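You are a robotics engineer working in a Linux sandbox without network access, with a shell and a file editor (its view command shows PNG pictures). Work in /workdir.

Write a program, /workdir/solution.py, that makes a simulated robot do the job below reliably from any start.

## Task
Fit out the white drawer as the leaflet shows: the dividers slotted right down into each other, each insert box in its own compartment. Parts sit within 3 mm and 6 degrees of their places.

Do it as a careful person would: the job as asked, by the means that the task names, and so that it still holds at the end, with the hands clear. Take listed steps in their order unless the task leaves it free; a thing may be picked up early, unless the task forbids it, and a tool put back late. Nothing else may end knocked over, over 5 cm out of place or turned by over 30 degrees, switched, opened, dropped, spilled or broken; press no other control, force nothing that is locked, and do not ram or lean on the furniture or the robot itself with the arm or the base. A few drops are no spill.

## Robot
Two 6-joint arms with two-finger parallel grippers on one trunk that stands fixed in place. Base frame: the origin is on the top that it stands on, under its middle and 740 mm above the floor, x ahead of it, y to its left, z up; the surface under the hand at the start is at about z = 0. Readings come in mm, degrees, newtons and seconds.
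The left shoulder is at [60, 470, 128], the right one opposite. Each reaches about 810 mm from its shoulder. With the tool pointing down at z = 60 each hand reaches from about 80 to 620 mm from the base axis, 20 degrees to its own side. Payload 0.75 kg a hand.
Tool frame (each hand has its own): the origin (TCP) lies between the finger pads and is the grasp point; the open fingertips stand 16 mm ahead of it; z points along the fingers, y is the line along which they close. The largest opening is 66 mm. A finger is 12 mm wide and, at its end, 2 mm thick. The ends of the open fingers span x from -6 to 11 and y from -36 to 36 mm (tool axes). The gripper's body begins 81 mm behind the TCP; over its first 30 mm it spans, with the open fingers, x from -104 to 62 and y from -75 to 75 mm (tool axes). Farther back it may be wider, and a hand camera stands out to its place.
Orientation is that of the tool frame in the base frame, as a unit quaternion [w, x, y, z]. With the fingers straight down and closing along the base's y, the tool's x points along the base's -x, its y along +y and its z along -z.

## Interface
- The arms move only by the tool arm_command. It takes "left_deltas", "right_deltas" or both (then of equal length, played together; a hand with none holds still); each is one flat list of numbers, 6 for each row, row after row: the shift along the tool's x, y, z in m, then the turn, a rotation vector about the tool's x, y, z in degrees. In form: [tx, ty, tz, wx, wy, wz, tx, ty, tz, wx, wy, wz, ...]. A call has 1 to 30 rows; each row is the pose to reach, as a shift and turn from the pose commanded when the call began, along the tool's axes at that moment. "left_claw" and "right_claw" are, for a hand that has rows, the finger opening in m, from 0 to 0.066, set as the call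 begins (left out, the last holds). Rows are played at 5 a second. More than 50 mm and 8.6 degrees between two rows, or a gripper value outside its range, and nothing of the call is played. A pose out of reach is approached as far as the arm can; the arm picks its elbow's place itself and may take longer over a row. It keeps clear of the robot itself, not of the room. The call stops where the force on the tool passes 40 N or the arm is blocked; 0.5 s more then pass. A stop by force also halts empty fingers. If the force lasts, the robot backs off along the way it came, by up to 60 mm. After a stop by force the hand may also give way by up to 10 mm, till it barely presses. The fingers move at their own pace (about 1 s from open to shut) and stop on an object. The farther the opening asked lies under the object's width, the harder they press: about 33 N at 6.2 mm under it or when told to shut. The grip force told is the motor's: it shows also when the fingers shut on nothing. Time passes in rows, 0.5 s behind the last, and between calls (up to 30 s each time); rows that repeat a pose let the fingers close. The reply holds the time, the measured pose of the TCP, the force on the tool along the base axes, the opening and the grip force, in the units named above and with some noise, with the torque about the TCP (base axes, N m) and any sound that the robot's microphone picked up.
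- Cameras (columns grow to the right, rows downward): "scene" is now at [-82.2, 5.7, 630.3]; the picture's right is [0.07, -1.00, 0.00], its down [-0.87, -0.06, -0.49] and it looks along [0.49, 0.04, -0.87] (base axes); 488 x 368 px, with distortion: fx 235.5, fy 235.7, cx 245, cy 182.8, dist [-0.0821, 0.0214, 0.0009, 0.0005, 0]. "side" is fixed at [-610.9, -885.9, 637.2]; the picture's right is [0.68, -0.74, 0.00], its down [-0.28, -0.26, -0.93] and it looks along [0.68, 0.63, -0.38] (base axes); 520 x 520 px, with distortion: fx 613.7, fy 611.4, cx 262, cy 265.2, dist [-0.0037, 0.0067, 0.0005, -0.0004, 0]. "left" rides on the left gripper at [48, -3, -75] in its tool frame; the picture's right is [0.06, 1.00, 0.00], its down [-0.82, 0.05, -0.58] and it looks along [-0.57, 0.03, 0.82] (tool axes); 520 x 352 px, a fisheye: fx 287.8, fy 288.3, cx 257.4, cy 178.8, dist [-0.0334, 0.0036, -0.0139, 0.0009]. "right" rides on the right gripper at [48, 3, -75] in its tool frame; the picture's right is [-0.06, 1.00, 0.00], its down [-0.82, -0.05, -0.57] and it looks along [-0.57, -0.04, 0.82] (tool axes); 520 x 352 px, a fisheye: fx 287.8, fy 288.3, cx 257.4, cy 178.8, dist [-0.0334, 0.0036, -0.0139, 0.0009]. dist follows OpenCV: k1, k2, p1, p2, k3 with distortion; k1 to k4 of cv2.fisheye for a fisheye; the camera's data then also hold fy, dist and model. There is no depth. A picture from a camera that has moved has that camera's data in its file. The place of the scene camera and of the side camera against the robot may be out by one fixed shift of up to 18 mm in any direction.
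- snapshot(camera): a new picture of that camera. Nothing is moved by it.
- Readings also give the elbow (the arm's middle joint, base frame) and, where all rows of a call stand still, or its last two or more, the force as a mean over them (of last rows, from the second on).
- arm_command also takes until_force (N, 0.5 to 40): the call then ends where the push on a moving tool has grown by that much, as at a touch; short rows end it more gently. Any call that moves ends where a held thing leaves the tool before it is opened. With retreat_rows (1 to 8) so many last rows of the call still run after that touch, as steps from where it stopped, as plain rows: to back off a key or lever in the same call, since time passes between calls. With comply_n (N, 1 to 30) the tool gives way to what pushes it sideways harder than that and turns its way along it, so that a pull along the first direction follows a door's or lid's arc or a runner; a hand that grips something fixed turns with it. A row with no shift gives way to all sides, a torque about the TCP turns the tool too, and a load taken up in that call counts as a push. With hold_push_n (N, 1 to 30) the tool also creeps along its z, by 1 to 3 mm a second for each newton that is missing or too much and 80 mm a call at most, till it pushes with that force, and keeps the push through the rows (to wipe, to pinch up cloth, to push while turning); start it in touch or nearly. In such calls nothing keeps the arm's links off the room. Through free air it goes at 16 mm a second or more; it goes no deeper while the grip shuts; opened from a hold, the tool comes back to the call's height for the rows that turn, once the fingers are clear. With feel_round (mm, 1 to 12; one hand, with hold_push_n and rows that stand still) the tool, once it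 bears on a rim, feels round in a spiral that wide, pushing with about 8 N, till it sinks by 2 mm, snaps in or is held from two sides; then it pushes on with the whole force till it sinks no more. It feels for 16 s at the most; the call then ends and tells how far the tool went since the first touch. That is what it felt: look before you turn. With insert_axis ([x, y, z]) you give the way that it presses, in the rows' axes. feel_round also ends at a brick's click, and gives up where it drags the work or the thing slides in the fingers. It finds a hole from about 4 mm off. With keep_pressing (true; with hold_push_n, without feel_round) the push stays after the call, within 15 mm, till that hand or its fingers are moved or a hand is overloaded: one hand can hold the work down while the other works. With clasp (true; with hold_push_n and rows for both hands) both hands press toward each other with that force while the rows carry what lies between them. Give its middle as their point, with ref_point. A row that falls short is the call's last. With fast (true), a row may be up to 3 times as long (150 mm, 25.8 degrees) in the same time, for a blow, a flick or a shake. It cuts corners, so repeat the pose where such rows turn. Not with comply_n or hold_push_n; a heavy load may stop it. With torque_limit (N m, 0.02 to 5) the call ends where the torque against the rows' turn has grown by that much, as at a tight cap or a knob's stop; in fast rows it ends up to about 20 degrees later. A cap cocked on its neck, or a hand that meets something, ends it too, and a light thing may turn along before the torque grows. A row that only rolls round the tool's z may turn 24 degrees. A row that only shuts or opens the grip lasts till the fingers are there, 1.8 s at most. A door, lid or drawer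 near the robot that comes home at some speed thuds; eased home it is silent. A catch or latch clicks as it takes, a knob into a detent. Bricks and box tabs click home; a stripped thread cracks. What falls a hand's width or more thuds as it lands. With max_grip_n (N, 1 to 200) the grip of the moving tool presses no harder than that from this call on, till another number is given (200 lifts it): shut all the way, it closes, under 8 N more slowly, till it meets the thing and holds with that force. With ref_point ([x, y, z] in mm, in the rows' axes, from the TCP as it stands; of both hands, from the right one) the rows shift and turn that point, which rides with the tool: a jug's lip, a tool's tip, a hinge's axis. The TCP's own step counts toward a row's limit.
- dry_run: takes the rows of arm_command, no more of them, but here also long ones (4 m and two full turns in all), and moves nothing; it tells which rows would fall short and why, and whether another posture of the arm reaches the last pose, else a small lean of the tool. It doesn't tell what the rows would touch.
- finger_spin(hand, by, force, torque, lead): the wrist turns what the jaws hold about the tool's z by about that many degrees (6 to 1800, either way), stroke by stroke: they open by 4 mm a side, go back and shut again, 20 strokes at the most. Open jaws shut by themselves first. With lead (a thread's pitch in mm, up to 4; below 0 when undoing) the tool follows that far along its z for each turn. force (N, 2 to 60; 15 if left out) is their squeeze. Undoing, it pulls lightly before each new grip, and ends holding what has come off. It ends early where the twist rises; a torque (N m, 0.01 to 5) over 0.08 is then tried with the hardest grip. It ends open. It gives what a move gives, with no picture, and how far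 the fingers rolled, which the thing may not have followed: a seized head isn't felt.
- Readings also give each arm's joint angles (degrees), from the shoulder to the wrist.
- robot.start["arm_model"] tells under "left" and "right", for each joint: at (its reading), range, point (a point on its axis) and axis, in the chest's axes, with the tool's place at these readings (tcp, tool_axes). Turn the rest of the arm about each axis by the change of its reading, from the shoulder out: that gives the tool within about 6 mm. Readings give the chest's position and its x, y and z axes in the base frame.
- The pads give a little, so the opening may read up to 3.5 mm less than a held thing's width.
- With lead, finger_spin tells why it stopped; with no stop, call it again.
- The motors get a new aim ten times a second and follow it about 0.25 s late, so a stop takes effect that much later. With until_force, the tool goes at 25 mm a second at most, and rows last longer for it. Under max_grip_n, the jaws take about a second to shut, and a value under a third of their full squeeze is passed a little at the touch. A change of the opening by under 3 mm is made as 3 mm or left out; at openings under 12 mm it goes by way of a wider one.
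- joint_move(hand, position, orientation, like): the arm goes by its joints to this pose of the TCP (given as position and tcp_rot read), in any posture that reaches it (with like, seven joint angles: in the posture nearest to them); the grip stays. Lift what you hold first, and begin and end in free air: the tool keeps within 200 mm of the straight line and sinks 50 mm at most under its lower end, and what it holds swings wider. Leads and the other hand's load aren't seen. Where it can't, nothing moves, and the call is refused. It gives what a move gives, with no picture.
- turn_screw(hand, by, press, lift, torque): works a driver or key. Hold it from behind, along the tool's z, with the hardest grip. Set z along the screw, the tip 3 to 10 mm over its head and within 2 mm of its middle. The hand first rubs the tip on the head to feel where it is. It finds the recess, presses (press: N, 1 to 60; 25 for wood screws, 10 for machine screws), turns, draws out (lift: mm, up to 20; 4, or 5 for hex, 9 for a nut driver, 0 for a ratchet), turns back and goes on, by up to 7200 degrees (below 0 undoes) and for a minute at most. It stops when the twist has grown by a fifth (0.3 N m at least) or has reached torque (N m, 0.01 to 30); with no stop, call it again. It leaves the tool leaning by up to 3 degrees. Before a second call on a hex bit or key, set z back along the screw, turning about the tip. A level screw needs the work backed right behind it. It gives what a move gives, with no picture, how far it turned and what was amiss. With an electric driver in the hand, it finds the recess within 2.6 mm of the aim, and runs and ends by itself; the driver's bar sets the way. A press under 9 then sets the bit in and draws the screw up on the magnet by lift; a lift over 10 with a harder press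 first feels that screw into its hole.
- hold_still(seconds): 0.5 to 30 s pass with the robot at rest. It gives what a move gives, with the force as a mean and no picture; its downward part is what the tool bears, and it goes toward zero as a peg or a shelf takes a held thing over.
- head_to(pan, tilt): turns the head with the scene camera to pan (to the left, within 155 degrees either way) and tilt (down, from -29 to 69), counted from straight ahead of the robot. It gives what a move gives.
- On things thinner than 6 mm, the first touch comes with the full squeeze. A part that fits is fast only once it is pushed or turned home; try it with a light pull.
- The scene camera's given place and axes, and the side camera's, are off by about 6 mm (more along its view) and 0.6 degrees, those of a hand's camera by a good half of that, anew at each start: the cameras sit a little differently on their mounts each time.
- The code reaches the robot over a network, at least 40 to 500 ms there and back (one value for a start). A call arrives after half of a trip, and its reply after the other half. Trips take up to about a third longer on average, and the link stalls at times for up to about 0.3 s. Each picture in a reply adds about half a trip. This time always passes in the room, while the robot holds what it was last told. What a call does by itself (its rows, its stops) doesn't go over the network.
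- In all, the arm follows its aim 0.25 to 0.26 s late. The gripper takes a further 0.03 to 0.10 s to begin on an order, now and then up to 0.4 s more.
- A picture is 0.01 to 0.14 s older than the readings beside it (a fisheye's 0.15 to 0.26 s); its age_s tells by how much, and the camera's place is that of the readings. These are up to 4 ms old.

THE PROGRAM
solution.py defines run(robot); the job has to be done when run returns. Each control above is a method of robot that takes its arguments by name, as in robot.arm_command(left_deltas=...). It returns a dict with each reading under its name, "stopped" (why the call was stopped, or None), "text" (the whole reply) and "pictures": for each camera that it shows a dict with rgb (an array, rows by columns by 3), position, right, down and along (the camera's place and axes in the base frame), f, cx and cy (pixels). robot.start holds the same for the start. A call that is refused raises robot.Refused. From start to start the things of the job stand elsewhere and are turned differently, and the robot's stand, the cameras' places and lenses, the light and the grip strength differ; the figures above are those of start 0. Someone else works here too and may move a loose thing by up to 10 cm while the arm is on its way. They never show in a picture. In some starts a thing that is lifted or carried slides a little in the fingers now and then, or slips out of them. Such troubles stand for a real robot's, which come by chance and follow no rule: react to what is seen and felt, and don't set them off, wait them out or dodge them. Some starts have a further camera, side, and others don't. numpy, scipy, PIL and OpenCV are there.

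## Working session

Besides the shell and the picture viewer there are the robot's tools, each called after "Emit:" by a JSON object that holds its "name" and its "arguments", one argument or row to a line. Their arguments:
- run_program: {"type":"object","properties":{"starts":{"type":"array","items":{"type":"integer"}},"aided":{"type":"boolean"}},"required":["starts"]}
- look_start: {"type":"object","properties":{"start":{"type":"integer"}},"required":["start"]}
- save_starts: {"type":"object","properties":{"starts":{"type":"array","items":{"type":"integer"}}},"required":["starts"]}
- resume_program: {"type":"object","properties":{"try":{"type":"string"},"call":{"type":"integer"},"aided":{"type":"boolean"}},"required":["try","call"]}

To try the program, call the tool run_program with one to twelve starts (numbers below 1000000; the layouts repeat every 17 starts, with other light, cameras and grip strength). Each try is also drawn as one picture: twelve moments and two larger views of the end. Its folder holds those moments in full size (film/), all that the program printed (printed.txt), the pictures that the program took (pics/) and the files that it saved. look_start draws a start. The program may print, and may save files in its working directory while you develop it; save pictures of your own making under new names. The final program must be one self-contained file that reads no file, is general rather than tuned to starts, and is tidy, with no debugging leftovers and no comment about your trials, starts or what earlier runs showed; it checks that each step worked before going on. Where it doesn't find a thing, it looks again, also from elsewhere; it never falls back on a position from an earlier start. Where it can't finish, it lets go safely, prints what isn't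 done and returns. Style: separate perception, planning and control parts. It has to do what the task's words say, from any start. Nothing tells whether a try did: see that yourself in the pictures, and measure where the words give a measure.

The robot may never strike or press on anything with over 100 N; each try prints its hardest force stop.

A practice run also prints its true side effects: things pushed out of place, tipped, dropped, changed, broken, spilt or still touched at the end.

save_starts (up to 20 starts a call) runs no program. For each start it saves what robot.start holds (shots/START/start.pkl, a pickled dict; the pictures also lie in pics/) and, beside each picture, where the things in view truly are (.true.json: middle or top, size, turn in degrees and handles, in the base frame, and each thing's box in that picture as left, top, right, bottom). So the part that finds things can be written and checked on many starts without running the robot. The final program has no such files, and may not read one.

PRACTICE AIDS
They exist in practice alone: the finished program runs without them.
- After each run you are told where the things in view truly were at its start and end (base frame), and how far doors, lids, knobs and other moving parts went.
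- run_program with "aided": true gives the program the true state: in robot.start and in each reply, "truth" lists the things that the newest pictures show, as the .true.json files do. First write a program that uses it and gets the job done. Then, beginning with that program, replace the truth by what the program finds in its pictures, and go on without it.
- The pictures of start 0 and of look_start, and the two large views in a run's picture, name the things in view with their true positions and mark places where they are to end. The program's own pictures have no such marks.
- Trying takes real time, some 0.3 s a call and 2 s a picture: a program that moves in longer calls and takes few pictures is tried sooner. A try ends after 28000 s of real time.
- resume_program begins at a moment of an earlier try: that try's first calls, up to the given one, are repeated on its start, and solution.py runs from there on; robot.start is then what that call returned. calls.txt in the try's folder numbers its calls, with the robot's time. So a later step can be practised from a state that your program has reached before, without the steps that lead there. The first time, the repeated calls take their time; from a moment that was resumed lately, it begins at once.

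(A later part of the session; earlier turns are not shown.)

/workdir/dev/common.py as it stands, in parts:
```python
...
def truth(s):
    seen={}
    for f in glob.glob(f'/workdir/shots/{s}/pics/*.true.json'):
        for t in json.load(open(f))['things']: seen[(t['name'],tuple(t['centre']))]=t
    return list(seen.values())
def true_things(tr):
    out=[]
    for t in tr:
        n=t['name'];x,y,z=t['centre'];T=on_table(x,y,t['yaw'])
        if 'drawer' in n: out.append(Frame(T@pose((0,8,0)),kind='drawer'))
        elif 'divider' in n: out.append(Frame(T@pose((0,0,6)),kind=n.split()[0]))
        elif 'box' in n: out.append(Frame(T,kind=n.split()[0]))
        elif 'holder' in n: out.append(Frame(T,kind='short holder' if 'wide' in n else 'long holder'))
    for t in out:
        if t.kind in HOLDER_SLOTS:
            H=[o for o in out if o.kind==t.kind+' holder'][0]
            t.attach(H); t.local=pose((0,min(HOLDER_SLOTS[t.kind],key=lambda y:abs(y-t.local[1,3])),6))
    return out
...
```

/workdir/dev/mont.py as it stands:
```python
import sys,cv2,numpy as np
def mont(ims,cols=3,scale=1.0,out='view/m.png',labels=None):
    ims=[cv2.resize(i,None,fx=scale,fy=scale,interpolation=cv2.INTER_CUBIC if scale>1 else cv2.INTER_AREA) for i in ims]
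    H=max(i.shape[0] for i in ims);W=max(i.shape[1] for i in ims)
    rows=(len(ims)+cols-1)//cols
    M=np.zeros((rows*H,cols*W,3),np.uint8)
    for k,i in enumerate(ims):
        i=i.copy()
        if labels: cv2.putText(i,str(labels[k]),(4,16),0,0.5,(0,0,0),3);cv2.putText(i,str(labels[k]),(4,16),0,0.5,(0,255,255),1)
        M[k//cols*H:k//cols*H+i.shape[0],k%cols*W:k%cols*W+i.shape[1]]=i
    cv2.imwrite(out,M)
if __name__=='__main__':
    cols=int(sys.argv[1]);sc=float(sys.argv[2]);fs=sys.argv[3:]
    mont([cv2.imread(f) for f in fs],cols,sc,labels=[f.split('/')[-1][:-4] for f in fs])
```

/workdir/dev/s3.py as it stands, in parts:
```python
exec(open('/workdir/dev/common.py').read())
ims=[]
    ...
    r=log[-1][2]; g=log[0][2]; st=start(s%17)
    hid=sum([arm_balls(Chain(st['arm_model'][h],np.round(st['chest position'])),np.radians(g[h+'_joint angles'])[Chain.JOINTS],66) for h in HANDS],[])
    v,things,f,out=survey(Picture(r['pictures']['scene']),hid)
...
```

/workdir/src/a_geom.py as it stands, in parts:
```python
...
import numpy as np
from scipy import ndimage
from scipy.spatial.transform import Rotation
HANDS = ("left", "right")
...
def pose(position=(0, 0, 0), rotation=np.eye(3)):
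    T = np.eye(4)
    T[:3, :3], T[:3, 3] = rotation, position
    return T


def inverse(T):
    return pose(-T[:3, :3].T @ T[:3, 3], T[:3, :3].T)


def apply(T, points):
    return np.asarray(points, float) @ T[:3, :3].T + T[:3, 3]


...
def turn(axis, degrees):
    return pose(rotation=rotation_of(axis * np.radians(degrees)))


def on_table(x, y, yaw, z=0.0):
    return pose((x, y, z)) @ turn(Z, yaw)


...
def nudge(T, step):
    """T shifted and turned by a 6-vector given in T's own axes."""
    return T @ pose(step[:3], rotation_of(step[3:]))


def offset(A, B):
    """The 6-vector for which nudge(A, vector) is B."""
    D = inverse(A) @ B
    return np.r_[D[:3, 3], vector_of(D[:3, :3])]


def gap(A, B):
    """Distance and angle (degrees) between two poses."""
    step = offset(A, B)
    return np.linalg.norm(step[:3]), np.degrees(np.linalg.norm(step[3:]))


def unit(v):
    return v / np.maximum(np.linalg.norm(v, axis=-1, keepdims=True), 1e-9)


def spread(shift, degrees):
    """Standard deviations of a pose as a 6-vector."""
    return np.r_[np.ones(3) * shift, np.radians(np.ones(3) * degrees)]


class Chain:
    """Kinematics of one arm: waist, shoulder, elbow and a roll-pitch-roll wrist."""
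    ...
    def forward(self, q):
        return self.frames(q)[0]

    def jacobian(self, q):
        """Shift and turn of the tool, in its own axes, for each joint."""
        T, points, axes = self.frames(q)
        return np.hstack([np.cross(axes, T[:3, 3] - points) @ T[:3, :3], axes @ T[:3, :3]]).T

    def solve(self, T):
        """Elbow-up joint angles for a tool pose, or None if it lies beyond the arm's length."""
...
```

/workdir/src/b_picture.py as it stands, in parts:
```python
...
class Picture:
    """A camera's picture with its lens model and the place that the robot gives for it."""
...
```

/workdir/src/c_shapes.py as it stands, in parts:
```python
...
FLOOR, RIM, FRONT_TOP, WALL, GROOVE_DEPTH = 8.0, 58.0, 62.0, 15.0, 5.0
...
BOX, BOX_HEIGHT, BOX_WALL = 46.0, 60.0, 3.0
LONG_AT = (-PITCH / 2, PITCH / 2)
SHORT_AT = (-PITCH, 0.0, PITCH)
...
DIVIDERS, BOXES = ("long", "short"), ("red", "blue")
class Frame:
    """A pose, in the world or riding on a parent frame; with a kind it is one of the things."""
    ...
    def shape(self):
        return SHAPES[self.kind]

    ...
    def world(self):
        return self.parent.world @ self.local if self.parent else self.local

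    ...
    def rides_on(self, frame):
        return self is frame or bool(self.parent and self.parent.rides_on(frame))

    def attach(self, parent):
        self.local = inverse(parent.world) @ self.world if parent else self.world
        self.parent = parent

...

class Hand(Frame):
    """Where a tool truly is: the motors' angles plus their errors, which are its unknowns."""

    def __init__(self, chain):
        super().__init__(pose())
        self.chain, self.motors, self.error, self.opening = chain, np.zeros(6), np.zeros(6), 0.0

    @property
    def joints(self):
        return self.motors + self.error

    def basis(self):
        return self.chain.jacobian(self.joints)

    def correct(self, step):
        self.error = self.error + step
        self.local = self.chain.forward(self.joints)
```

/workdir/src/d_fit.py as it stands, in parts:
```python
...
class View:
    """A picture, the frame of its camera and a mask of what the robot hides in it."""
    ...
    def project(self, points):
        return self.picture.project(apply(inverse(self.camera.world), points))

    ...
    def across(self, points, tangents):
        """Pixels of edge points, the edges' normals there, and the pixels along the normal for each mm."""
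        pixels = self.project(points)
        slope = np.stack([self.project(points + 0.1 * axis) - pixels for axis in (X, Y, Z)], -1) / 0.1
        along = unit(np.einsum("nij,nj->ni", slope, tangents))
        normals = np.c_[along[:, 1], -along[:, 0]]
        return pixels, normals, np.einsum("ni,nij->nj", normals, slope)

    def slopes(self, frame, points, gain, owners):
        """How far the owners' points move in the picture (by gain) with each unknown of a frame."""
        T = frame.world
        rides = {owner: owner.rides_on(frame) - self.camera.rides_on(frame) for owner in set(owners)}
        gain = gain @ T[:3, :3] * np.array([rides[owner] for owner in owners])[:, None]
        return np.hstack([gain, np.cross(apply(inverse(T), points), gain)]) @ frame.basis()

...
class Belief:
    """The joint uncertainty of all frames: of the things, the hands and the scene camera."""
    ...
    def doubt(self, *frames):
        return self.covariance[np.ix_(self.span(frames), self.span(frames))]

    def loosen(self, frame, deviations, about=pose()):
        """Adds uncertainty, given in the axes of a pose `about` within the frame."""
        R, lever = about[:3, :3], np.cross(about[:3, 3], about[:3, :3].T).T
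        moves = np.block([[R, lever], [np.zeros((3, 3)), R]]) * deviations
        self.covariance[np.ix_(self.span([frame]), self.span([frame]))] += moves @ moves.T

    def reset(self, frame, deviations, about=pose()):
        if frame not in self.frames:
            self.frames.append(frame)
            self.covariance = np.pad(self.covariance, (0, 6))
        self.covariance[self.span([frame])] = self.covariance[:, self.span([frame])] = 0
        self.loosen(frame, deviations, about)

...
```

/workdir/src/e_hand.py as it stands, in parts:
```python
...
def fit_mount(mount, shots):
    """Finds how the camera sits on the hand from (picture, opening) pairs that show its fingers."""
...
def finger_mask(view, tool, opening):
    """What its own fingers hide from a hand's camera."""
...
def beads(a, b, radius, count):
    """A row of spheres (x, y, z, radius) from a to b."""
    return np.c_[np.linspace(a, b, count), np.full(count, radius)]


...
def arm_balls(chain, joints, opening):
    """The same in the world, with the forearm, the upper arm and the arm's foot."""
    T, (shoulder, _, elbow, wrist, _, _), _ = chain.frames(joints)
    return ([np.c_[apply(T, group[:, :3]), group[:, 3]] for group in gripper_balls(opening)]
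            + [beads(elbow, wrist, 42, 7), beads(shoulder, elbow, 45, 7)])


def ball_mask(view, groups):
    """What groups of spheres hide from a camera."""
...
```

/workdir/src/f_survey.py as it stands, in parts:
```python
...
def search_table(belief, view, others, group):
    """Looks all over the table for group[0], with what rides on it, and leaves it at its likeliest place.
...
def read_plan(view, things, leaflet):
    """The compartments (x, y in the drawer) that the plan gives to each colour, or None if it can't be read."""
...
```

```bash
cd /workdir && python - <<'EOF'
p='src/c_shapes.py'; s=open(p).read()
a=s.index("class Hand(Frame)")
s=s[:a]+'''class Hand(Frame):
    """Where a tool truly is: the motors' angles plus their errors, which are its unknowns."""

    def __init__(self, name, chain):
        super().__init__(pose())
        self.name, self.chain = name, chain
        self.motors, self.error, self.opening, self.force = np.zeros(6), np.zeros(6), 0.0, np.zeros(3)

    @property
    def joints(self):
        return self.motors + self.error

    def read(self, reply):
        """Takes over new readings; the finely told position refines the coarsely told angles."""
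        angles = np.radians(reply[self.name + "_joint angles"])[Chain.JOINTS]
        T = self.chain.forward(angles)
        J = T[:3, :3] @ self.chain.jacobian(angles)[:3]
        miss = np.array(reply[self.name + "_position"]) - T[:3, 3]
        self.motors = angles + J.T @ np.linalg.solve(J @ J.T + 100 ** 2 * np.eye(3), miss)
        self.opening = reply[self.name + "_width"]
        self.force = np.array(reply.get(self.name + "_mean force", reply[self.name + "_ft_force"]))
        self.local = self.chain.forward(self.joints)

    def basis(self):
        return self.chain.jacobian(self.joints)

    def correct(self, step):
        self.error = self.error + step
        self.local = self.chain.forward(self.joints)
'''
open(p,'w').write(s)
EOF
cat > src/g_world.py <<'EOF'


# ======================================================================
# Perception: the picture of the world that the program keeps
# ======================================================================

class World:
    """The hands, the cameras and the things, with what is known of their places."""

    JOINT_DOUBT = np.radians([0.8, 0.8, 1.2, 3.0, 3.0, 3.0])
    JOINT_DRIFT = np.radians([0.2, 0.35, 0.35, 0.5, 0.5, 0.4])       # over a radian of travel
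    SEEN = 0.6        # the share of a thing's edges that has to be found

    def __init__(self, start):
        self.belief, self.things, self.hands, self.cameras = Belief(), [], {}, {}
        for name in HANDS:
            hand = self.hands[name] = Hand(name, Chain(start["arm_model"][name], np.round(start["chest position"])))
            hand.read(start)
            self.belief.reset(hand, self.JOINT_DOUBT)

    def read(self, reply):
        for hand in self.hands.values():
            before = hand.motors
            hand.read(reply)
            travel = np.linalg.norm(hand.motors - before)
            self.belief.loosen(hand, self.JOINT_DRIFT * (0.03 + min(travel, 1.0)))

    def of_kind(self, *kinds):
        return [thing for thing in self.things if thing.kind in kinds]

    def riders(self, frame):
        return [thing for thing in self.things if thing.rides_on(frame)]

    def balls(self, hand):
        return arm_balls(hand.chain, hand.joints, hand.opening)

    def mount_camera(self, hand, shots):
        """Places a hand's camera from (picture, opening) pairs, the last of them taken just now."""
        given = inverse(hand.chain.forward(hand.motors)) @ shots[-1][0].given
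        mount, support = fit_mount(given, shots)
        self.cameras[hand.name] = Frame(mount, hand)
        return support > self.SEEN

    def view(self, name, picture):
        if name not in self.cameras:
            self.cameras[name] = Frame(picture.given)
            self.belief.reset(self.cameras[name], spread(9, 0.5))
        view = View(picture, self.cameras[name])
        for hand in self.hands.values():
            own = hand.name == name
            view.hidden |= finger_mask(view, hand.world, hand.opening) if own else ball_mask(view, self.balls(hand))
        return view

    def blur(self, view, thing):
        """How many pixels a thing may be off in a view (one standard deviation)."""
        points = np.repeat(apply(thing.world, thing.shape.corners), 2, 0)
        _, _, gain = view.across(points, np.tile(view.camera.world[:3, :2].T, (8, 1)))
        frames = [frame for frame in self.belief.frames if thing.rides_on(frame) or view.camera.rides_on(frame)]
        J = np.hstack([view.slopes(frame, points, gain, [thing] * len(points)) for frame in frames])
        return np.sqrt(np.median(((J @ self.belief.doubt(*frames)) * J).sum(1)))

    def track(self, views, focus):
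        """Refines everything from new views and gives the fit; the search is as wide as `focus` is uncertain."""
        for thing in self.things:
            if thing.parent is None and thing.kind != "leaflet":
                self.belief.loosen(thing, spread(0.15, 0.08) * STANDING)
        blur = max(self.blur(view, focus) for view in views)
        tracked = [focus] + [thing for thing in self.things if thing is not focus and thing.kind != "leaflet"]
        if blur > 7:
            return self.belief.fit(views, self.things, tracked, (14, 10, 4, 3), slide=44)
        return self.belief.fit(views, self.things, tracked, (14, 7, 3, 3) if blur > 2 else (7, 3, 3))
EOF
cat > src/h_plan.py <<'EOF'


# ======================================================================
# Planning: reach, clearance, grips, look-outs and routes
# ======================================================================

DOWN = turn(Y, 180)                     # the tool, pointing down
FINGERTIPS = pose((3.8, 0, 16.5))       # the middle of the fingers' ends, in the tool frame
LEAST_BEND = np.radians(20)             # of the elbow
OPEN = {"long": 26.0, "short": 26.0, "red": 66.0, "blue": 66.0}
MAST = np.vstack([beads((50, 0, 20), (50, 0, 60), 48, 2), beads((45, 0, 90), (-150, 0, 550), 24, 14)])


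def posture(hand, tool, spare=0.0):
    """Joint angles for a tool pose, or None if that leaves less than `spare` degrees to a limit."""
    chain, joints = hand.chain, hand.chain.solve(tool)
    if joints is None or joints[2] - chain.crook < LEAST_BEND + np.radians(spare):
        return None
    room = (joints - hand.error - chain.limits.T) * [[1], [-1]]
    return joints if room.min() > np.radians(2 + spare) else None


def posture_near(hand, tool):
    """Like posture, but leans the tool as far as it takes to reach the point."""
    outward = unit((tool[:3, 3] - hand.chain.shoulder) * (1, 1, 0))
    for lean in sorted(range(-30, 41, 2), key=abs):
        joints = posture(hand, pose(tool[:3, 3], turn(np.cross(outward, Z), lean)[:3, :3] @ tool[:3, :3]))
        if joints is not None:
            return joints
    return None


def above(T, height):
    return pose(Z * height) @ T


def distance_to(things, balls):
    """The least distance from spheres to things and to the table."""
    least = (balls[:, 2] - balls[:, 3]).min()
    for thing in things:
        centres = apply(inverse(thing.world), balls[:, :3])[:, None]
        outside = np.maximum(np.maximum(thing.shape.low - centres, centres - thing.shape.high), 0)
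        least = min(least, (np.sqrt((outside ** 2).sum(-1).min(1)) - balls[:, 3]).min())
    return least


def distance_between(balls, others):
    return (distance.cdist(balls[:, :3], others[:, :3]) - balls[:, 3:] - others[:, 3]).min()


def outline_balls(thing):
    """Points over a held part, in the tool frame."""
    low, high = thing.shape.extent
    points = list(itertools.product(*[np.linspace(a, b, int((b - a) / 25) + 2) for a, b in zip(low, high)]))
    return np.c_[apply(thing.local, points), np.zeros(len(points))]


def clearance(world, hand, joints):
    """How far an arm in a posture, with what it holds, stays from everything else."""
    held, T = world.riders(hand), hand.chain.forward(joints)
    other, = [arm for arm in world.hands.values() if arm is not hand]
    balls = np.vstack(arm_balls(hand.chain, joints, hand.opening)
                      + [np.c_[apply(T, group[:, :3]), group[:, 3]] for group in map(outline_balls, held)])
    return min(distance_to([thing for thing in world.things if thing not in held], balls),
               distance_between(balls, MAST), distance_between(balls, np.vstack(world.balls(other))) - 15)


def route(world, hand, goal, wanted=30.0):
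    """Postures from where the arm is to the goal, with straight joint moves between them; None if there is no way."""
    start, dice = hand.joints, np.random.default_rng(0)
    ends = [(hand.chain.forward(q)[:3, 3], clearance(world, hand, q)) for q in (start, goal)]

    def free(a, b):
        steps = np.linspace(a, b, int(np.abs((b - a) * (1, 1, 1, 0.6, 0.6, 0.3)).max() / 0.05) + 3)[1:-1]
        for q in dice.permutation(steps):
            point = hand.chain.forward(q)[:3, 3]
            needed = min(wanted, *[room - 4 + 0.15 * np.linalg.norm(point - end) for end, room in ends])
            if clearance(world, hand, q) < needed:
                return False
        return True

    if free(start, goal):
        return [goal]
    for boldness in np.linspace(0.1, 1.0, 150):
        stops = np.linspace(start, goal, 2 + dice.integers(1, 3))[1:-1]
        stops = stops + boldness * dice.normal((0, -0.4, 0, 0, 0, 0), (0.5, 0.4, 0.4, 0, 0.2, 0.6), stops.shape)
        stops = np.clip(stops, *(hand.chain.limits + (0.3, -0.3)).T)
        way = [start, *stops, goal]
        if all(clearance(world, hand, q) > wanted for q in stops) and all(map(free, way, way[1:])):
            return way[1:]
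    return None


def grips(kind):
    """Tool poses on an upright part, each with what speaks against it."""
    if kind in BOXES:
        spots, turns, height, leans = [0.0], (0, 90, 180, 270), BOX_HEIGHT - 13, range(-30, 31, 10)
    else:
        spots = (-81.0, -27.0, 27.0, 81.0) if kind == "long" else (-52.0, 0.0, 52.0)
        turns, height, leans = (0, 180), 23.0, range(-30, 31, 5)
    for spot, yaw, lean in itertools.product(spots, turns, leans):
        grip = turn(Z, yaw) @ pose((spot, 0, height)) @ DOWN @ turn(Y, lean) @ inverse(FINGERTIPS)
        yield grip, (spot / 45) ** 2 + spot / 200 + (lean / 15) ** 2


def plan_transfer(world, parts, seats):
    """The best (hand, part, grip, seat) for bringing one of the parts to one of its seats in the drawer."""
    drawer, = world.of_kind("drawer")
    kind, options = parts[0].kind, []
    twins = [seat @ turn(Z, yaw) for seat in seats for yaw in range(0, 360, 90 if kind in BOXES else 180)]

    def strain(hand, tool, rise, opening, things):
        low, high = posture(hand, tool, 6), posture(hand, above(tool, rise), 6)
        if low is None or high is None:
            return np.inf
        balls = np.vstack(arm_balls(hand.chain, low, opening))
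        room = min(distance_to(things, balls), distance_between(balls, MAST))
        stretch = np.degrees(high[2] - hand.chain.crook)
        return np.inf if room < 1.5 else 3 / room + (25 / stretch) ** 2 + (low[5] / 3) ** 2

    for hand, (grip, cost) in itertools.product(world.hands.values(), grips(kind)):
        takes = [strain(hand, part.world @ grip, 25, OPEN[kind], [t for t in world.things if t is not part]) for part in parts]
        if min(takes) < np.inf:
            slack = 7 if kind in BOXES else 0
            puts = [strain(hand, above(drawer.world @ seat @ grip, slack), 60, OPEN[kind] - 10,
                           [t for t in world.things if t not in parts]) for seat in twins]
            options.append((cost + min(takes) + min(puts), hand, parts[np.argmin(takes)], grip, twins[np.argmin(puts)]))
    best = min(options, key=lambda option: option[0], default=[np.inf])
    return best if best[0] < np.inf else None


def plan_lookout(world, hand, points, busy, along):
    """A posture from which a hand's camera sees the points well while the other arm takes up the spheres `busy`."""
    mount, middle, options = world.cameras[hand.name].local, points.mean(0), []
    for bearing, height, reach, dip in itertools.product(range(0, 360, 15), (30, 42, 54), (170, 210, 250, 300, 360), (0, 12)):
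        camera = (pose(middle) @ turn(Z, bearing) @ turn(X, 90 + height) @ pose(-Z * reach) @ turn(X, -dip))
        joints = posture(hand, camera @ inverse(mount), 8)
        if joints is not None:
            options.append((reach + 120 * (1 - abs(unit(camera[:2, 2]) @ along[:2])) + abs(height - 42) - dip, joints))
    for _, joints in sorted(options, key=lambda option: option[0]):
        balls = np.vstack(arm_balls(hand.chain, joints, 66))
        if distance_between(balls, np.vstack([busy, MAST])) > 45 and distance_to(world.things, balls) > 35:
            return joints
    return None


def parking(hand):
    side = np.sign(hand.chain.shoulder[1])
    return hand.chain.solve(on_table(250, side * 400, -side * 20, 260) @ DOWN)
EOF
sed -i 's/^from scipy import ndimage/from scipy import ndimage\nfrom scipy.spatial.distance import cdist/' src/a_geom.py && sed -i 's/distance\.cdist/cdist/' src/h_plan.py
python - <<'EOF'
p='dev/common.py'; s=open(p).read()
s=s.replace("        elif 'holder' in n:","        elif 'leaflet' in n: out.append(Frame(T@pose((0,-94,0))@turn(X,-30),kind='leaflet'))\n        elif 'holder' in n:")
open(p,'w').write(s)
EOF
cat > dev/p1.py <<'EOF'
exec(open('/workdir/dev/common.py').read())
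SEATS={'long':[pose((0,y,FLOOR)) for y in LONG_AT],'short':[on_table(x,0,90,FLOOR) for x in SHORT_AT],'red':[pose((-81,-54,8)),pose((81,54,8))],'blue':[pose((27,-54,8)),pose((-27,0,8))]}
for s in range(17):
    W=World(start(s)); W.things=true_things(truth(s)); D,=W.of_kind('drawer'); L=[];t0=time.time()
    for kind,seats in SEATS.items():
        seats=list(seats)
        while seats:
            parts=[t for t in W.of_kind(kind) if t.parent is not D]
            if not parts: L.append(kind+' unseen');break
            b=plan_transfer(W,parts,seats)
            if b is None: L.append(kind+' NONE!!!');break
            c,hand,part,grip,seat=b
            part.parent=D;part.local=seat;seats=[x for x in seats if gap(x,seat)[0]>1]
            g=grip@FINGERTIPS
            L.append('%s%s %.1f s%d t%d'%(kind[0],hand.name[0].upper(),c,round(g[:3,3]@unit(g[:3,0]*(1,1,0))),round(np.degrees(np.arcsin(g[2,0])))))
    print(s,' | '.join(L),round(time.time()-t0,1))
EOF
python dev/p1.py
```

```text
0 lL 1.0 s27 t0 | lL 1.1 s27 t0 | sR 1.1 s0 t0 | sR 1.3 s0 t0 | sR 3.6 s0 t15 | rR 1.1 s0 t0 | rL 1.3 s0 t0 | bL 0.7 s0 t0 | bR 0.9 s0 t0 2.3
1 lL 1.9 s27 t-10 | lL 2.8 s27 t-15 | sR 1.0 s0 t0 | sR 1.1 s0 t0 | sR 1.2 s0 t0 | rR 1.1 s0 t0 | rL 1.4 s0 t0 | bR 0.8 s0 t0 | blue NONE!!! 2.0
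2 lL 1.0 s27 t0 | lL 1.1 s27 t0 | sR 1.2 s0 t0 | sR 3.2 s0 t-15 | sL 5.9 s52 t-20 | rL 1.1 s0 t0 | rR 1.4 s0 t0 | bL 0.7 s0 t0 | bR 1.2 s0 t0 1.9
3 lL 1.1 s27 t0 | lL 1.2 s27 t0 | sR 1.1 s0 t0 | sR 1.7 s0 t-5 | short NONE!!! | rL 1.1 s0 t0 | rR 1.2 s0 t0 | bL 1.0 s0 t0 | bR 1.3 s0 t0 2.0
4 lL 1.2 s27 t0 | lL 1.2 s27 t0 | sR 1.7 s0 t-5 | sL 5.3 s52 t-20 | sL 5.4 s52 t-20 | rL 1.2 s0 t0 | rR 2.0 s0 t-10 | bL 0.7 s0 t0 | bR 3.3 s0 t-20 1.8
5 lL 1.2 s27 t0 | lL 1.3 s27 t0 | sR 1.1 s0 t0 | sR 1.4 s0 t0 | sR 3.2 s52 t-5 | rL 1.1 s0 t0 | rR 1.2 s0 t0 | bR 0.8 s0 t0 | bL 0.8 s0 t0 2.1
6 lL 1.1 s27 t0 | lL 1.3 s27 t0 | sR 0.9 s0 t0 | sR 1.0 s0 t0 | sR 1.0 s0 t0 | rR 1.0 s0 t0 | rL 1.2 s0 t0 | bL 0.8 s0 t0 | bR 0.9 s0 t0 1.9
7 lL 1.0 s27 t0 | lL 1.2 s27 t0 | sR 1.0 s0 t0 | sR 1.1 s0 t0 | sR 2.2 s0 t-10 | rR 1.1 s0 t0 | rL 1.2 s0 t0 | bR 0.8 s0 t0 | bL 1.0 s0 t0 1.9
8 lL 1.2 s27 t0 | lL 1.5 s27 t0 | sR 1.0 s0 t0 | sR 1.1 s0 t0 | sR 1.4 s0 t-5 | rR 1.1 s0 t0 | rL 1.7 s0 t0 | bL 0.6 s0 t0 | bR 0.9 s0 t0 2.1
9 lL 1.2 s27 t0 | lL 1.2 s27 t0 | sR 1.7 s0 t-5 | sL 5.4 s52 t-20 | sL 7.5 s52 t-25 | rL 1.2 s0 t0 | rR 2.0 s0 t-10 | bL 0.7 s0 t0 | bR 2.0 s0 t-10 1.9
10 lL 1.3 s27 t0 | lL 1.6 s27 t-5 | sR 1.0 s0 t0 | sR 1.1 s0 t0 | sR 1.3 s0 t0 | rR 1.1 s0 t0 | rL 1.3 s0 t0 | bR 0.7 s0 t0 | bL 1.3 s0 t-10 2.2
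11 lL 1.2 s27 t0 | lL 1.4 s27 t0 | sR 1.6 s0 t-5 | sR 4.4 s52 t-15 | short NONE!!! | rL 1.2 s0 t0 | rR 2.2 s0 t-10 | bL 0.8 s0 t0 | bR 1.7 s0 t-10 1.6
12 lL 1.0 s27 t0 | lL 1.1 s27 t0 | sR 1.0 s0 t0 | sR 1.3 s0 t0 | sR 3.3 s52 t-10 | rL 1.0 s0 t0 | rR 1.2 s0 t0 | bR 0.9 s0 t0 | bL 1.0 s0 t0 2.2
13 lL 1.3 s27 t0 | lL 1.6 s27 t-5 | sR 1.0 s0 t0 | sR 1.0 s0 t0 | sR 1.2 s0 t0 | rL 1.2 s0 t0 | rR 1.4 s0 t0 | bR 0.7 s0 t0 | bL 1.3 s0 t-10 2.3
14 lL 1.2 s27 t0 | lL 1.4 s27 t0 | sR 1.0 s0 t0 | sR 1.1 s0 t0 | sR 1.2 s0 t0 | rR 1.1 s0 t0 | rL 1.3 s0 t0 | bR 1.0 s0 t0 | bL 3.5 s0 t-20 2.5
15 lL 1.2 s27 t0 | lL 1.5 s27 t-5 | sR 1.0 s0 t0 | sR 1.1 s0 t0 | sR 1.5 s0 t-5 | rR 1.2 s0 t0 | rL 1.3 s0 t0 | bR 0.8 s0 t0 | bL 3.0 s0 t-20 2.2
16 lL 1.1 s27 t0 | lL 1.3 s27 t0 | sR 1.0 s0 t0 | sR 1.0 s0 t0 | sR 1.3 s0 t-5 | rR 1.1 s0 t0 | rL 1.1 s0 t0 | bR 0.7 s0 t0 | bL 0.7 s0 t0 2.1
```

```bash
cd /workdir && cat > src/i_arm.py <<'EOF'


# ======================================================================
# Control: moving the arms
# ======================================================================

class Trouble(Exception):
    """A step did not work."""


class Play:
    """Learns how far each joint's motor stays from its aim: a bias, and a lag against the way it moved."""

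    JITTER = np.radians(0.09)

    def __init__(self):
        self.state = np.radians([[0, -0.5, 0, 0.2, 0, 0], [0.33, 0.75, 0.5, 0.2, 0.15, 0.4]]).T
        self.covariance = np.tile(np.diag(np.radians([0.5, 0.15]) ** 2), (6, 1, 1))

    @staticmethod
    def _terms(directions):
        return np.c_[np.ones(6), -directions]

    def lag(self, directions):
        return (self.state * self._terms(directions)).sum(1)

    def variance(self, directions):
        terms = self._terms(directions)
        return np.einsum("ji,jik,jk->j", terms, self.covariance, terms) + self.JITTER ** 2

    def drift(self, travel):
        self.covariance += np.diag((np.radians([0.5, 0.08]) * (0.06 + min(2 * travel, 1))) ** 2)

    def learn(self, directions, lag):
        pull = np.einsum("jik,jk->ji", self.covariance, self._terms(directions))
        gain = pull * (np.abs(directions) / self.variance(directions))[:, None]
        self.state = self.state + gain * (lag - self.lag(directions))[:, None]
        self.covariance = self.covariance - gain[:, :, None] * pull[:, None]


class Arm:
    """Drives one arm so that its hand truly gets to the wanted postures."""

    ROWS = 22         # in one call

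    def __init__(self, robot, world, name):
        self.robot, self.world, self.name, self.hand = robot, world, name, world.hands[name]
        self.aim, self.play = self.hand.motors, Play()

    def send(self, aims, claw=None, **options):
        """Plays one row for each set of joint aims."""
        chain = self.hand.chain
        for first in range(0, len(aims), self.ROWS):
            batch = aims[first:first + self.ROWS]
            rows = np.array([offset(chain.forward(self.aim), chain.forward(aim)) for aim in batch])
            options[self.name + "_deltas"] = np.c_[rows[:, :3] / 1000, np.degrees(rows[:, 3:])].ravel().tolist()
            if claw is not None:
                options[self.name + "_claw"] = claw / 1000
            reply = self.robot.arm_command(**options)
            self.world.read(reply)
            self.aim = batch[-1]
            if reply["stopped"]:
                self.aim = self.hand.motors - self.play.lag(np.zeros(6))
                raise Trouble(reply["stopped"])

    def follow(self, postures, free=True, claw=None):
        """Goes through postures, one a row, leading each joint by its lag. In `free` air the lags are learnt."""
        motors = np.vstack([self.hand.motors, np.array(postures) - self.hand.error])
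        aims, mark, directions = [], motors[0], np.zeros(6)
        for row in motors[1:]:
            moves = np.abs(row - mark) > np.radians(0.02)
            mark, directions = np.where(moves, row, mark), np.where(moves, np.sign(row - mark), directions)
            aims.append(row - self.play.lag(directions))
        self.play.drift(np.linalg.norm(motors[-1] - motors[0]))
        self.send(aims + aims[-1:] * 2, claw)
        if free:
            self.play.learn(directions, self.hand.motors - self.aim)

    def travel(self, goal, claw=None):
        """Goes to a posture on a route clear of everything."""
        stops = None if goal is None else route(self.world, self.hand, goal)
        if stops is None:
            raise Trouble(f"the {self.name} arm finds no clear way")
        postures = [self.hand.joints]
        for stop in stops:
            start = postures[-1]
            poses = [self.hand.chain.forward(q) for q in np.linspace(start, stop, 9)]
            rows = int(8 * (np.max(list(map(gap, poses, poses[1:])), 0) / (28, 5.2)).max()) + 3
            postures += [start + (stop - start) * t * t * (3 - 2 * t) for t in np.linspace(0, 1, rows + 1)[1:]]
        self.follow(postures[1:], claw=claw)

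    def glide(self, tool, pace=12.0, free=True, claw=None):
        """Goes straight to a tool pose, by `pace` mm a row."""
        start = self.hand.world
        step = offset(start, tool)
        rows = int(max(np.divide(gap(start, tool), (pace, pace / 3)))) + 2
        postures = [posture_near(self.hand, nudge(start, step * t)) for t in np.linspace(0, 1, rows + 1)[1:]]
        if any(joints is None for joints in postures):
            raise Trouble(f"out of the {self.name} arm's reach")
        self.follow(postures, free, claw)

    def inch(self, point, goal, leeway):
        """A small move of a pose that rides on the hand toward a goal, given the leeway along each of its axes.

        Every joint that moves brings its own scatter, so only those are used that gain more than they spoil.
        """
        rider = inverse(self.hand.world) @ point
        J = np.array([offset(point, nudge(self.hand.world, column * 1e-4) @ rider) for column in self.hand.basis().T])
        J, miss = J.T / 1e-4 / leeway[:, None], offset(point, goal) / leeway
        scatter = {sign: self.play.variance(np.full(6, sign)) * (J ** 2).sum(0) for sign in (-1, 1)}

        def tried(used):
            step = np.linalg.solve((J * used).T @ (J * used) + np.eye(6) / np.radians(6) ** 2, (J * used).T @ miss)
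            return ((miss - J @ step) ** 2).sum() + scatter[1] @ (step > 0) + scatter[-1] @ (step < 0), step

        _, step = min(map(tried, itertools.product((0, 1), repeat=6)), key=lambda option: option[0])
        self.follow([self.hand.joints + step * t for t in (0.5, 1.0)])

    def grip(self, opening, rows=5):
        self.send([self.aim] * rows, opening)
EOF
cat > src/j_job.py <<'EOF'


# ======================================================================
# The job
# ======================================================================

class Job:
    def __init__(self, robot):
        self.robot, self.world = robot, World(robot.start)
        self.arms = {name: Arm(robot, self.world, name) for name in HANDS}
        self.drawer = None

    def picture(self, camera):
        return Picture(self.robot.snapshot(camera=camera)["pictures"][camera])

    def look(self, cameras, focus):
        return self.world.track([self.world.view(name, self.picture(name)) for name in cameras], focus)

    def calibrate(self):
        for name, arm in self.arms.items():
            shots = [(Picture(self.robot.start["pictures"][name]), self.robot.start[name + "_width"])]
            arm.grip(14)
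            shots.append((self.picture(name), arm.hand.opening))
            self.world.mount_camera(arm.hand, shots)
            arm.travel(parking(arm.hand), claw=66)

    def survey(self):
        world = self.world
        view = world.view("scene", self.picture("scene"))
        for kind in ("drawer", "leaflet", "long holder", "short holder", "red", "red", "blue", "blue"):
            root = Frame(pose(), kind=kind)
            stored = kind.split()[0]
            group = [root] + [Frame(pose((0, y, HOLDER_FLOOR)), root, stored) for y in HOLDER_SLOTS.get(stored, ())]
            search_table(world.belief, view, world.things, group)
            for divider in group[1:]:
                world.belief.reset(divider, spread((1, 0.4, 0.05), (1, 0.05, 0.3)))
            world.things += group
        self.drawer, = world.of_kind("drawer")
        return read_plan(view, world.things, *world.of_kind("leaflet"))

    def take(self, arm, part, grip):
        hand, world = arm.hand, self.world
        arm.travel(posture_near(hand, above(part.world @ grip, 85)), claw=OPEN[part.kind])
        self.look([arm.name], part)
        for height in (38, 38, 0, 0):
            arm.glide(above(part.world @ grip, height))
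            self.look([arm.name], part)
        arm.grip(0)
        self.look([arm.name], part)
        part.attach(hand)
        about = grip @ FINGERTIPS
        pinch = inverse(part.local) @ FINGERTIPS
        miss = offset(about, pinch) * (1, 0, 1, 0, 1, 0)
        part.local = FINGERTIPS @ inverse(nudge(about, miss))
        world.belief.reset(part, spread((1, 0.3, 1), (1.5, 2, 0.5)), about)
        arm.glide(above(hand.world, 30), pace=6, free=False)
        arm.glide(above(hand.world, 60))
        self.look([arm.name], part)
EOF
cat > dev/suffix.py <<'EOF'


# ---------------------------------------------------------------- dev logging
import pickle as _pk, time as _tm, traceback as _tb, os as _os
np.set_printoptions(suppress=True,precision=2,linewidth=220)
_D6=np.array([1,1,1,57.3,57.3,57.3]); _LOG=[]; _REC=[]; _N={'call':0,'t':0,'truth':None,'look':0}
def note(*a):
    _LOG.append('[%d %.0fs] '%(_N['call'],_N['t'])+' '.join(('%.2f'%x if isinstance(x,(float,np.floating)) else str(x)) for x in a))
def _draw(view,fit,sc=1.2):
    im=np.clip(view.picture.rgb[...,::-1],0,255).astype(np.uint8)
    im=cv2.resize(im,None,fx=sc,fy=sc,interpolation=cv2.INTER_CUBIC)
    cs,_=cv2.findContours(view.hidden,cv2.RETR_LIST,cv2.CHAIN_APPROX_SIMPLE)
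    cv2.drawContours(im,[((c+.5)*sc).astype(np.int32) for c in cs],-1,(255,128,0),1)
    o=0
    for p in fit.probes:
        if p.view is view:
            for u,m,c in zip(view.project(p.points) if 0 else p.pixels,fit.matched[o:],p.contrast): cv2.circle(im,tuple((((u+.5)*sc-.5)*16).astype(int)),11,((0,200,0) if m else (0,0,255)) if c else ((200,200,0) if m else (200,0,200)),-1,cv2.LINE_AA,4)
        o+=len(p.pixels)
    return im
def _state(w):
    fr=list(w.hands.values())+list(w.cameras.values())+w.things
    ix=lambda f:None if f is None else fr.index(f)
    return dict(frames=[dict(local=f.local.copy(),parent=ix(f.parent),kind=f.kind,**({k:getattr(f,k) for k in('motors','error','opening','name')} if isinstance(f,Hand) else {})) for f in fr],cams=list(w.cameras),bf=[ix(f) if f in fr else None for f in w.belief.frames],cov=w.belief.covariance.copy()),fr
_track=World.track
def _tr(self,views,focus,*a,**k):
    st,fr=_state(self); e0={h:x.world.copy() for h,x in self.hands.items()}; l0=focus.local.copy(); t0=_tm.time()
    blur=max(self.blur(v,focus) for v in views)
    f=_track(self,views,focus,*a,**k)
    names=[[n for n,c in self.cameras.items() if c is v.camera][0] for v in views]
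    _REC.append(dict(state=st,after=_state(self)[0]['frames'],focus=fr.index(focus),pics=[(n,getattr(v.picture,'number',0)) for n,v in zip(names,views)],truth=_N['truth']))
    note('LOOK',len(_REC)-1,focus.kind,'blur %.1f sup %.2f all %.2f'%(blur,f.support(focus),f.support()),*[n[0]+str(offset(e0[n],self.hands[n].world)*_D6) for n in names if n in HANDS],'f',offset(l0,focus.local)*_D6)
    for n,v in zip(names,views): cv2.imwrite('o%03d_%s.jpg'%(len(_REC)-1,n),_draw(v,f),[1,92])
    return f
World.track=_tr
_pinit=Picture.__init__
def _pi(self,d): _pinit(self,d); self.number=d.get('number',0)
Picture.__init__=_pi
class _Spy:
    def __init__(s,r): s.r=r; s.start=r.start; s.Refused=r.Refused; s.calls=[]
    def __getattr__(s,n):
        def f(**k):
            r=getattr(s.r,n)(**k); _N['call']+=1; _N['t']=r.get('time_s',_N['t'])
            for p in r.get('pictures',{}).values(): p['number']=_N['call']
            if r.get('truth'): _N['truth']=r['truth']
            s.calls.append((n,k,{a:({c:{x:y for x,y in p.items() if x!='rgb'} for c,p in b.items()} if a=='pictures' else b) for a,b in r.items()}))
            if r.get('stopped') or 'sound' in r: note('STOP/SOUND',r.get('stopped'),r.get('sound'))
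            return r
        return f
_run=run
def run(robot):
    spy=_Spy(robot); t0=_tm.time()
    try: _run(spy)
    except Exception:
        note(_tb.format_exc()); print(_tb.format_exc()[-600:])
    note('END real',_tm.time()-t0)
    open('log.txt','w').write('\n'.join(_LOG)+'\n')
    _pk.dump(dict(rec=_REC,calls=spy.calls,start={k:v for k,v in robot.start.items() if k!='pictures'}),open('rec.pkl','wb'))
EOF
cat > dev/x1.py <<'EOF'


def run(robot):
    job=Job(robot); w=job.world
    job.calibrate(); plan=job.survey(); note(plan)
    D=job.drawer
    c,hand,part,grip,seat=plan_transfer(w,w.of_kind('long'),[pose((0,y,FLOOR)) for y in LONG_AT])
    arm=job.arms[hand.name]; oth=[a for a in job.arms.values() if a is not arm][0]
    job.take(arm,part,grip)
    note('held',hand.opening,offset(inverse(grip),part.local)*_D6)
    goal=lambda h: above(D.world@seat,h)
    arm.travel(posture_near(hand,goal(85)@inverse(part.local)))
    job.look([arm.name],D)
    arm.glide(goal(62)@inverse(part.local))
    busy=np.vstack(w.balls(hand)); busy=np.r_[busy,busy-(0,0,50,0)]
    oth.travel(plan_lookout(w,oth.hand,apply(goal(50)@grip,[(70,0,40)]),busy,goal(0)[:3,0]))
    job.look([oth.name],D)
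    both=[arm.name,oth.name]
    def rep(h): note('miss',h,offset(goal(h),part.world)*_D6,'F',hand.force,'grip',offset(inverse(grip),part.local)*_D6,'lag',np.degrees(hand.motors-arm.aim-arm.play.lag(np.zeros(6))))
    job.look(both,part); rep(62)
    arm.glide(goal(55)@inverse(part.local),4); job.look(both,part); rep(55)
    for i in range(6):
        arm.inch(part.world,goal(52.5),spread((.6,.3,1.5),(1.0,.5,.16))); rep(52.5)
        job.look(both,part); rep(52.5)
    for h in (47,42,30,15,0):
        arm.glide(goal(h)@inverse(part.local),3,False); rep(h)
        job.look(both,part); rep(h)
        if offset(goal(h),part.world)[2]>4: break
    else:
        arm.grip(18); part.attach(D); w.belief.reset(part,spread(1,1)); arm.glide(above(hand.world,60)); job.look(both,part); rep(0)
EOF
cat > dev/b.sh <<'EOF'
#!/bin/bash
cd /workdir; cat src/*.py $1 dev/suffix.py > solution.py; python -c "import ast;ast.parse(open('solution.py').read())"
EOF
chmod +x dev/b.sh; dev/b.sh dev/x1.py
```

```text
(no output)
```

Emit:
{"name": "run_program", "arguments": {
  "starts": [0],
  "aided": true
}}

```text
start 0: the program ran to its end; ended at 79 s after 63 calls; force stops 0; side effects: dr long0 is still touched; picture: runs/006_start0/film.png
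truly, at the start (base frame, mm): white drawer middle [232.0, 21.0, 31.0], turned -96.0 degrees; long divider middle [242.0, 324.0, 29.0], turned -66.0 degrees; long divider middle [296.0, 348.0, 29.0], turned -66.0 degrees; short divider middle [154.0, -259.0, 29.0], turned -75.0 degrees; short divider middle [202.0, -246.0, 29.0], turned -75.0 degrees; short divider middle [251.0, -233.0, 29.0], turned -75.0 degrees; red insert box middle [451.0, 290.0, 30.0], turned 143.0 degrees; red insert box middle [340.0, -191.0, 30.0], turned -115.0 degrees; blue insert box middle [516.0, -387.0, 30.0], turned 123.0 degrees; blue insert box middle [394.0, 210.0, 30.0], turned 0.0 degrees; wide slotted holder middle [202.0, -246.0, 11.0], turned -75.0 degrees; short slotted holder middle [269.0, 336.0, 11.0], turned -66.0 degrees; leaflet middle [549.0, 0.0, 133.0], turned -90.0 degrees
truly, at the end (base frame, mm): white drawer middle [232.0, 20.0, 31.0], turned -96.0 degrees; long divider middle [214.0, 23.0, 64.0], turned -96.0 degrees; long divider middle [296.0, 348.0, 29.0], turned -66.0 degrees; short divider middle [154.0, -259.0, 29.0], turned -75.0 degrees; short divider middle [202.0, -246.0, 29.0], turned -75.0 degrees; short divider middle [251.0, -233.0, 29.0], turned -75.0 degrees; red insert box middle [451.0, 290.0, 30.0], turned 143.0 degrees; red insert box middle [340.0, -191.0, 30.0], turned -115.0 degrees; blue insert box middle [516.0, -387.0, 30.0], turned 123.0 degrees; blue insert box middle [394.0, 210.0, 30.0], turned 0.0 degrees; wide slotted holder middle [202.0, -246.0, 11.0], turned -75.0 degrees; short slotted holder middle [269.0, 336.0, 11.0], turned -66.0 degrees; leaflet middle [549.0, 0.0, 133.0], turned -90.0 degrees
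```

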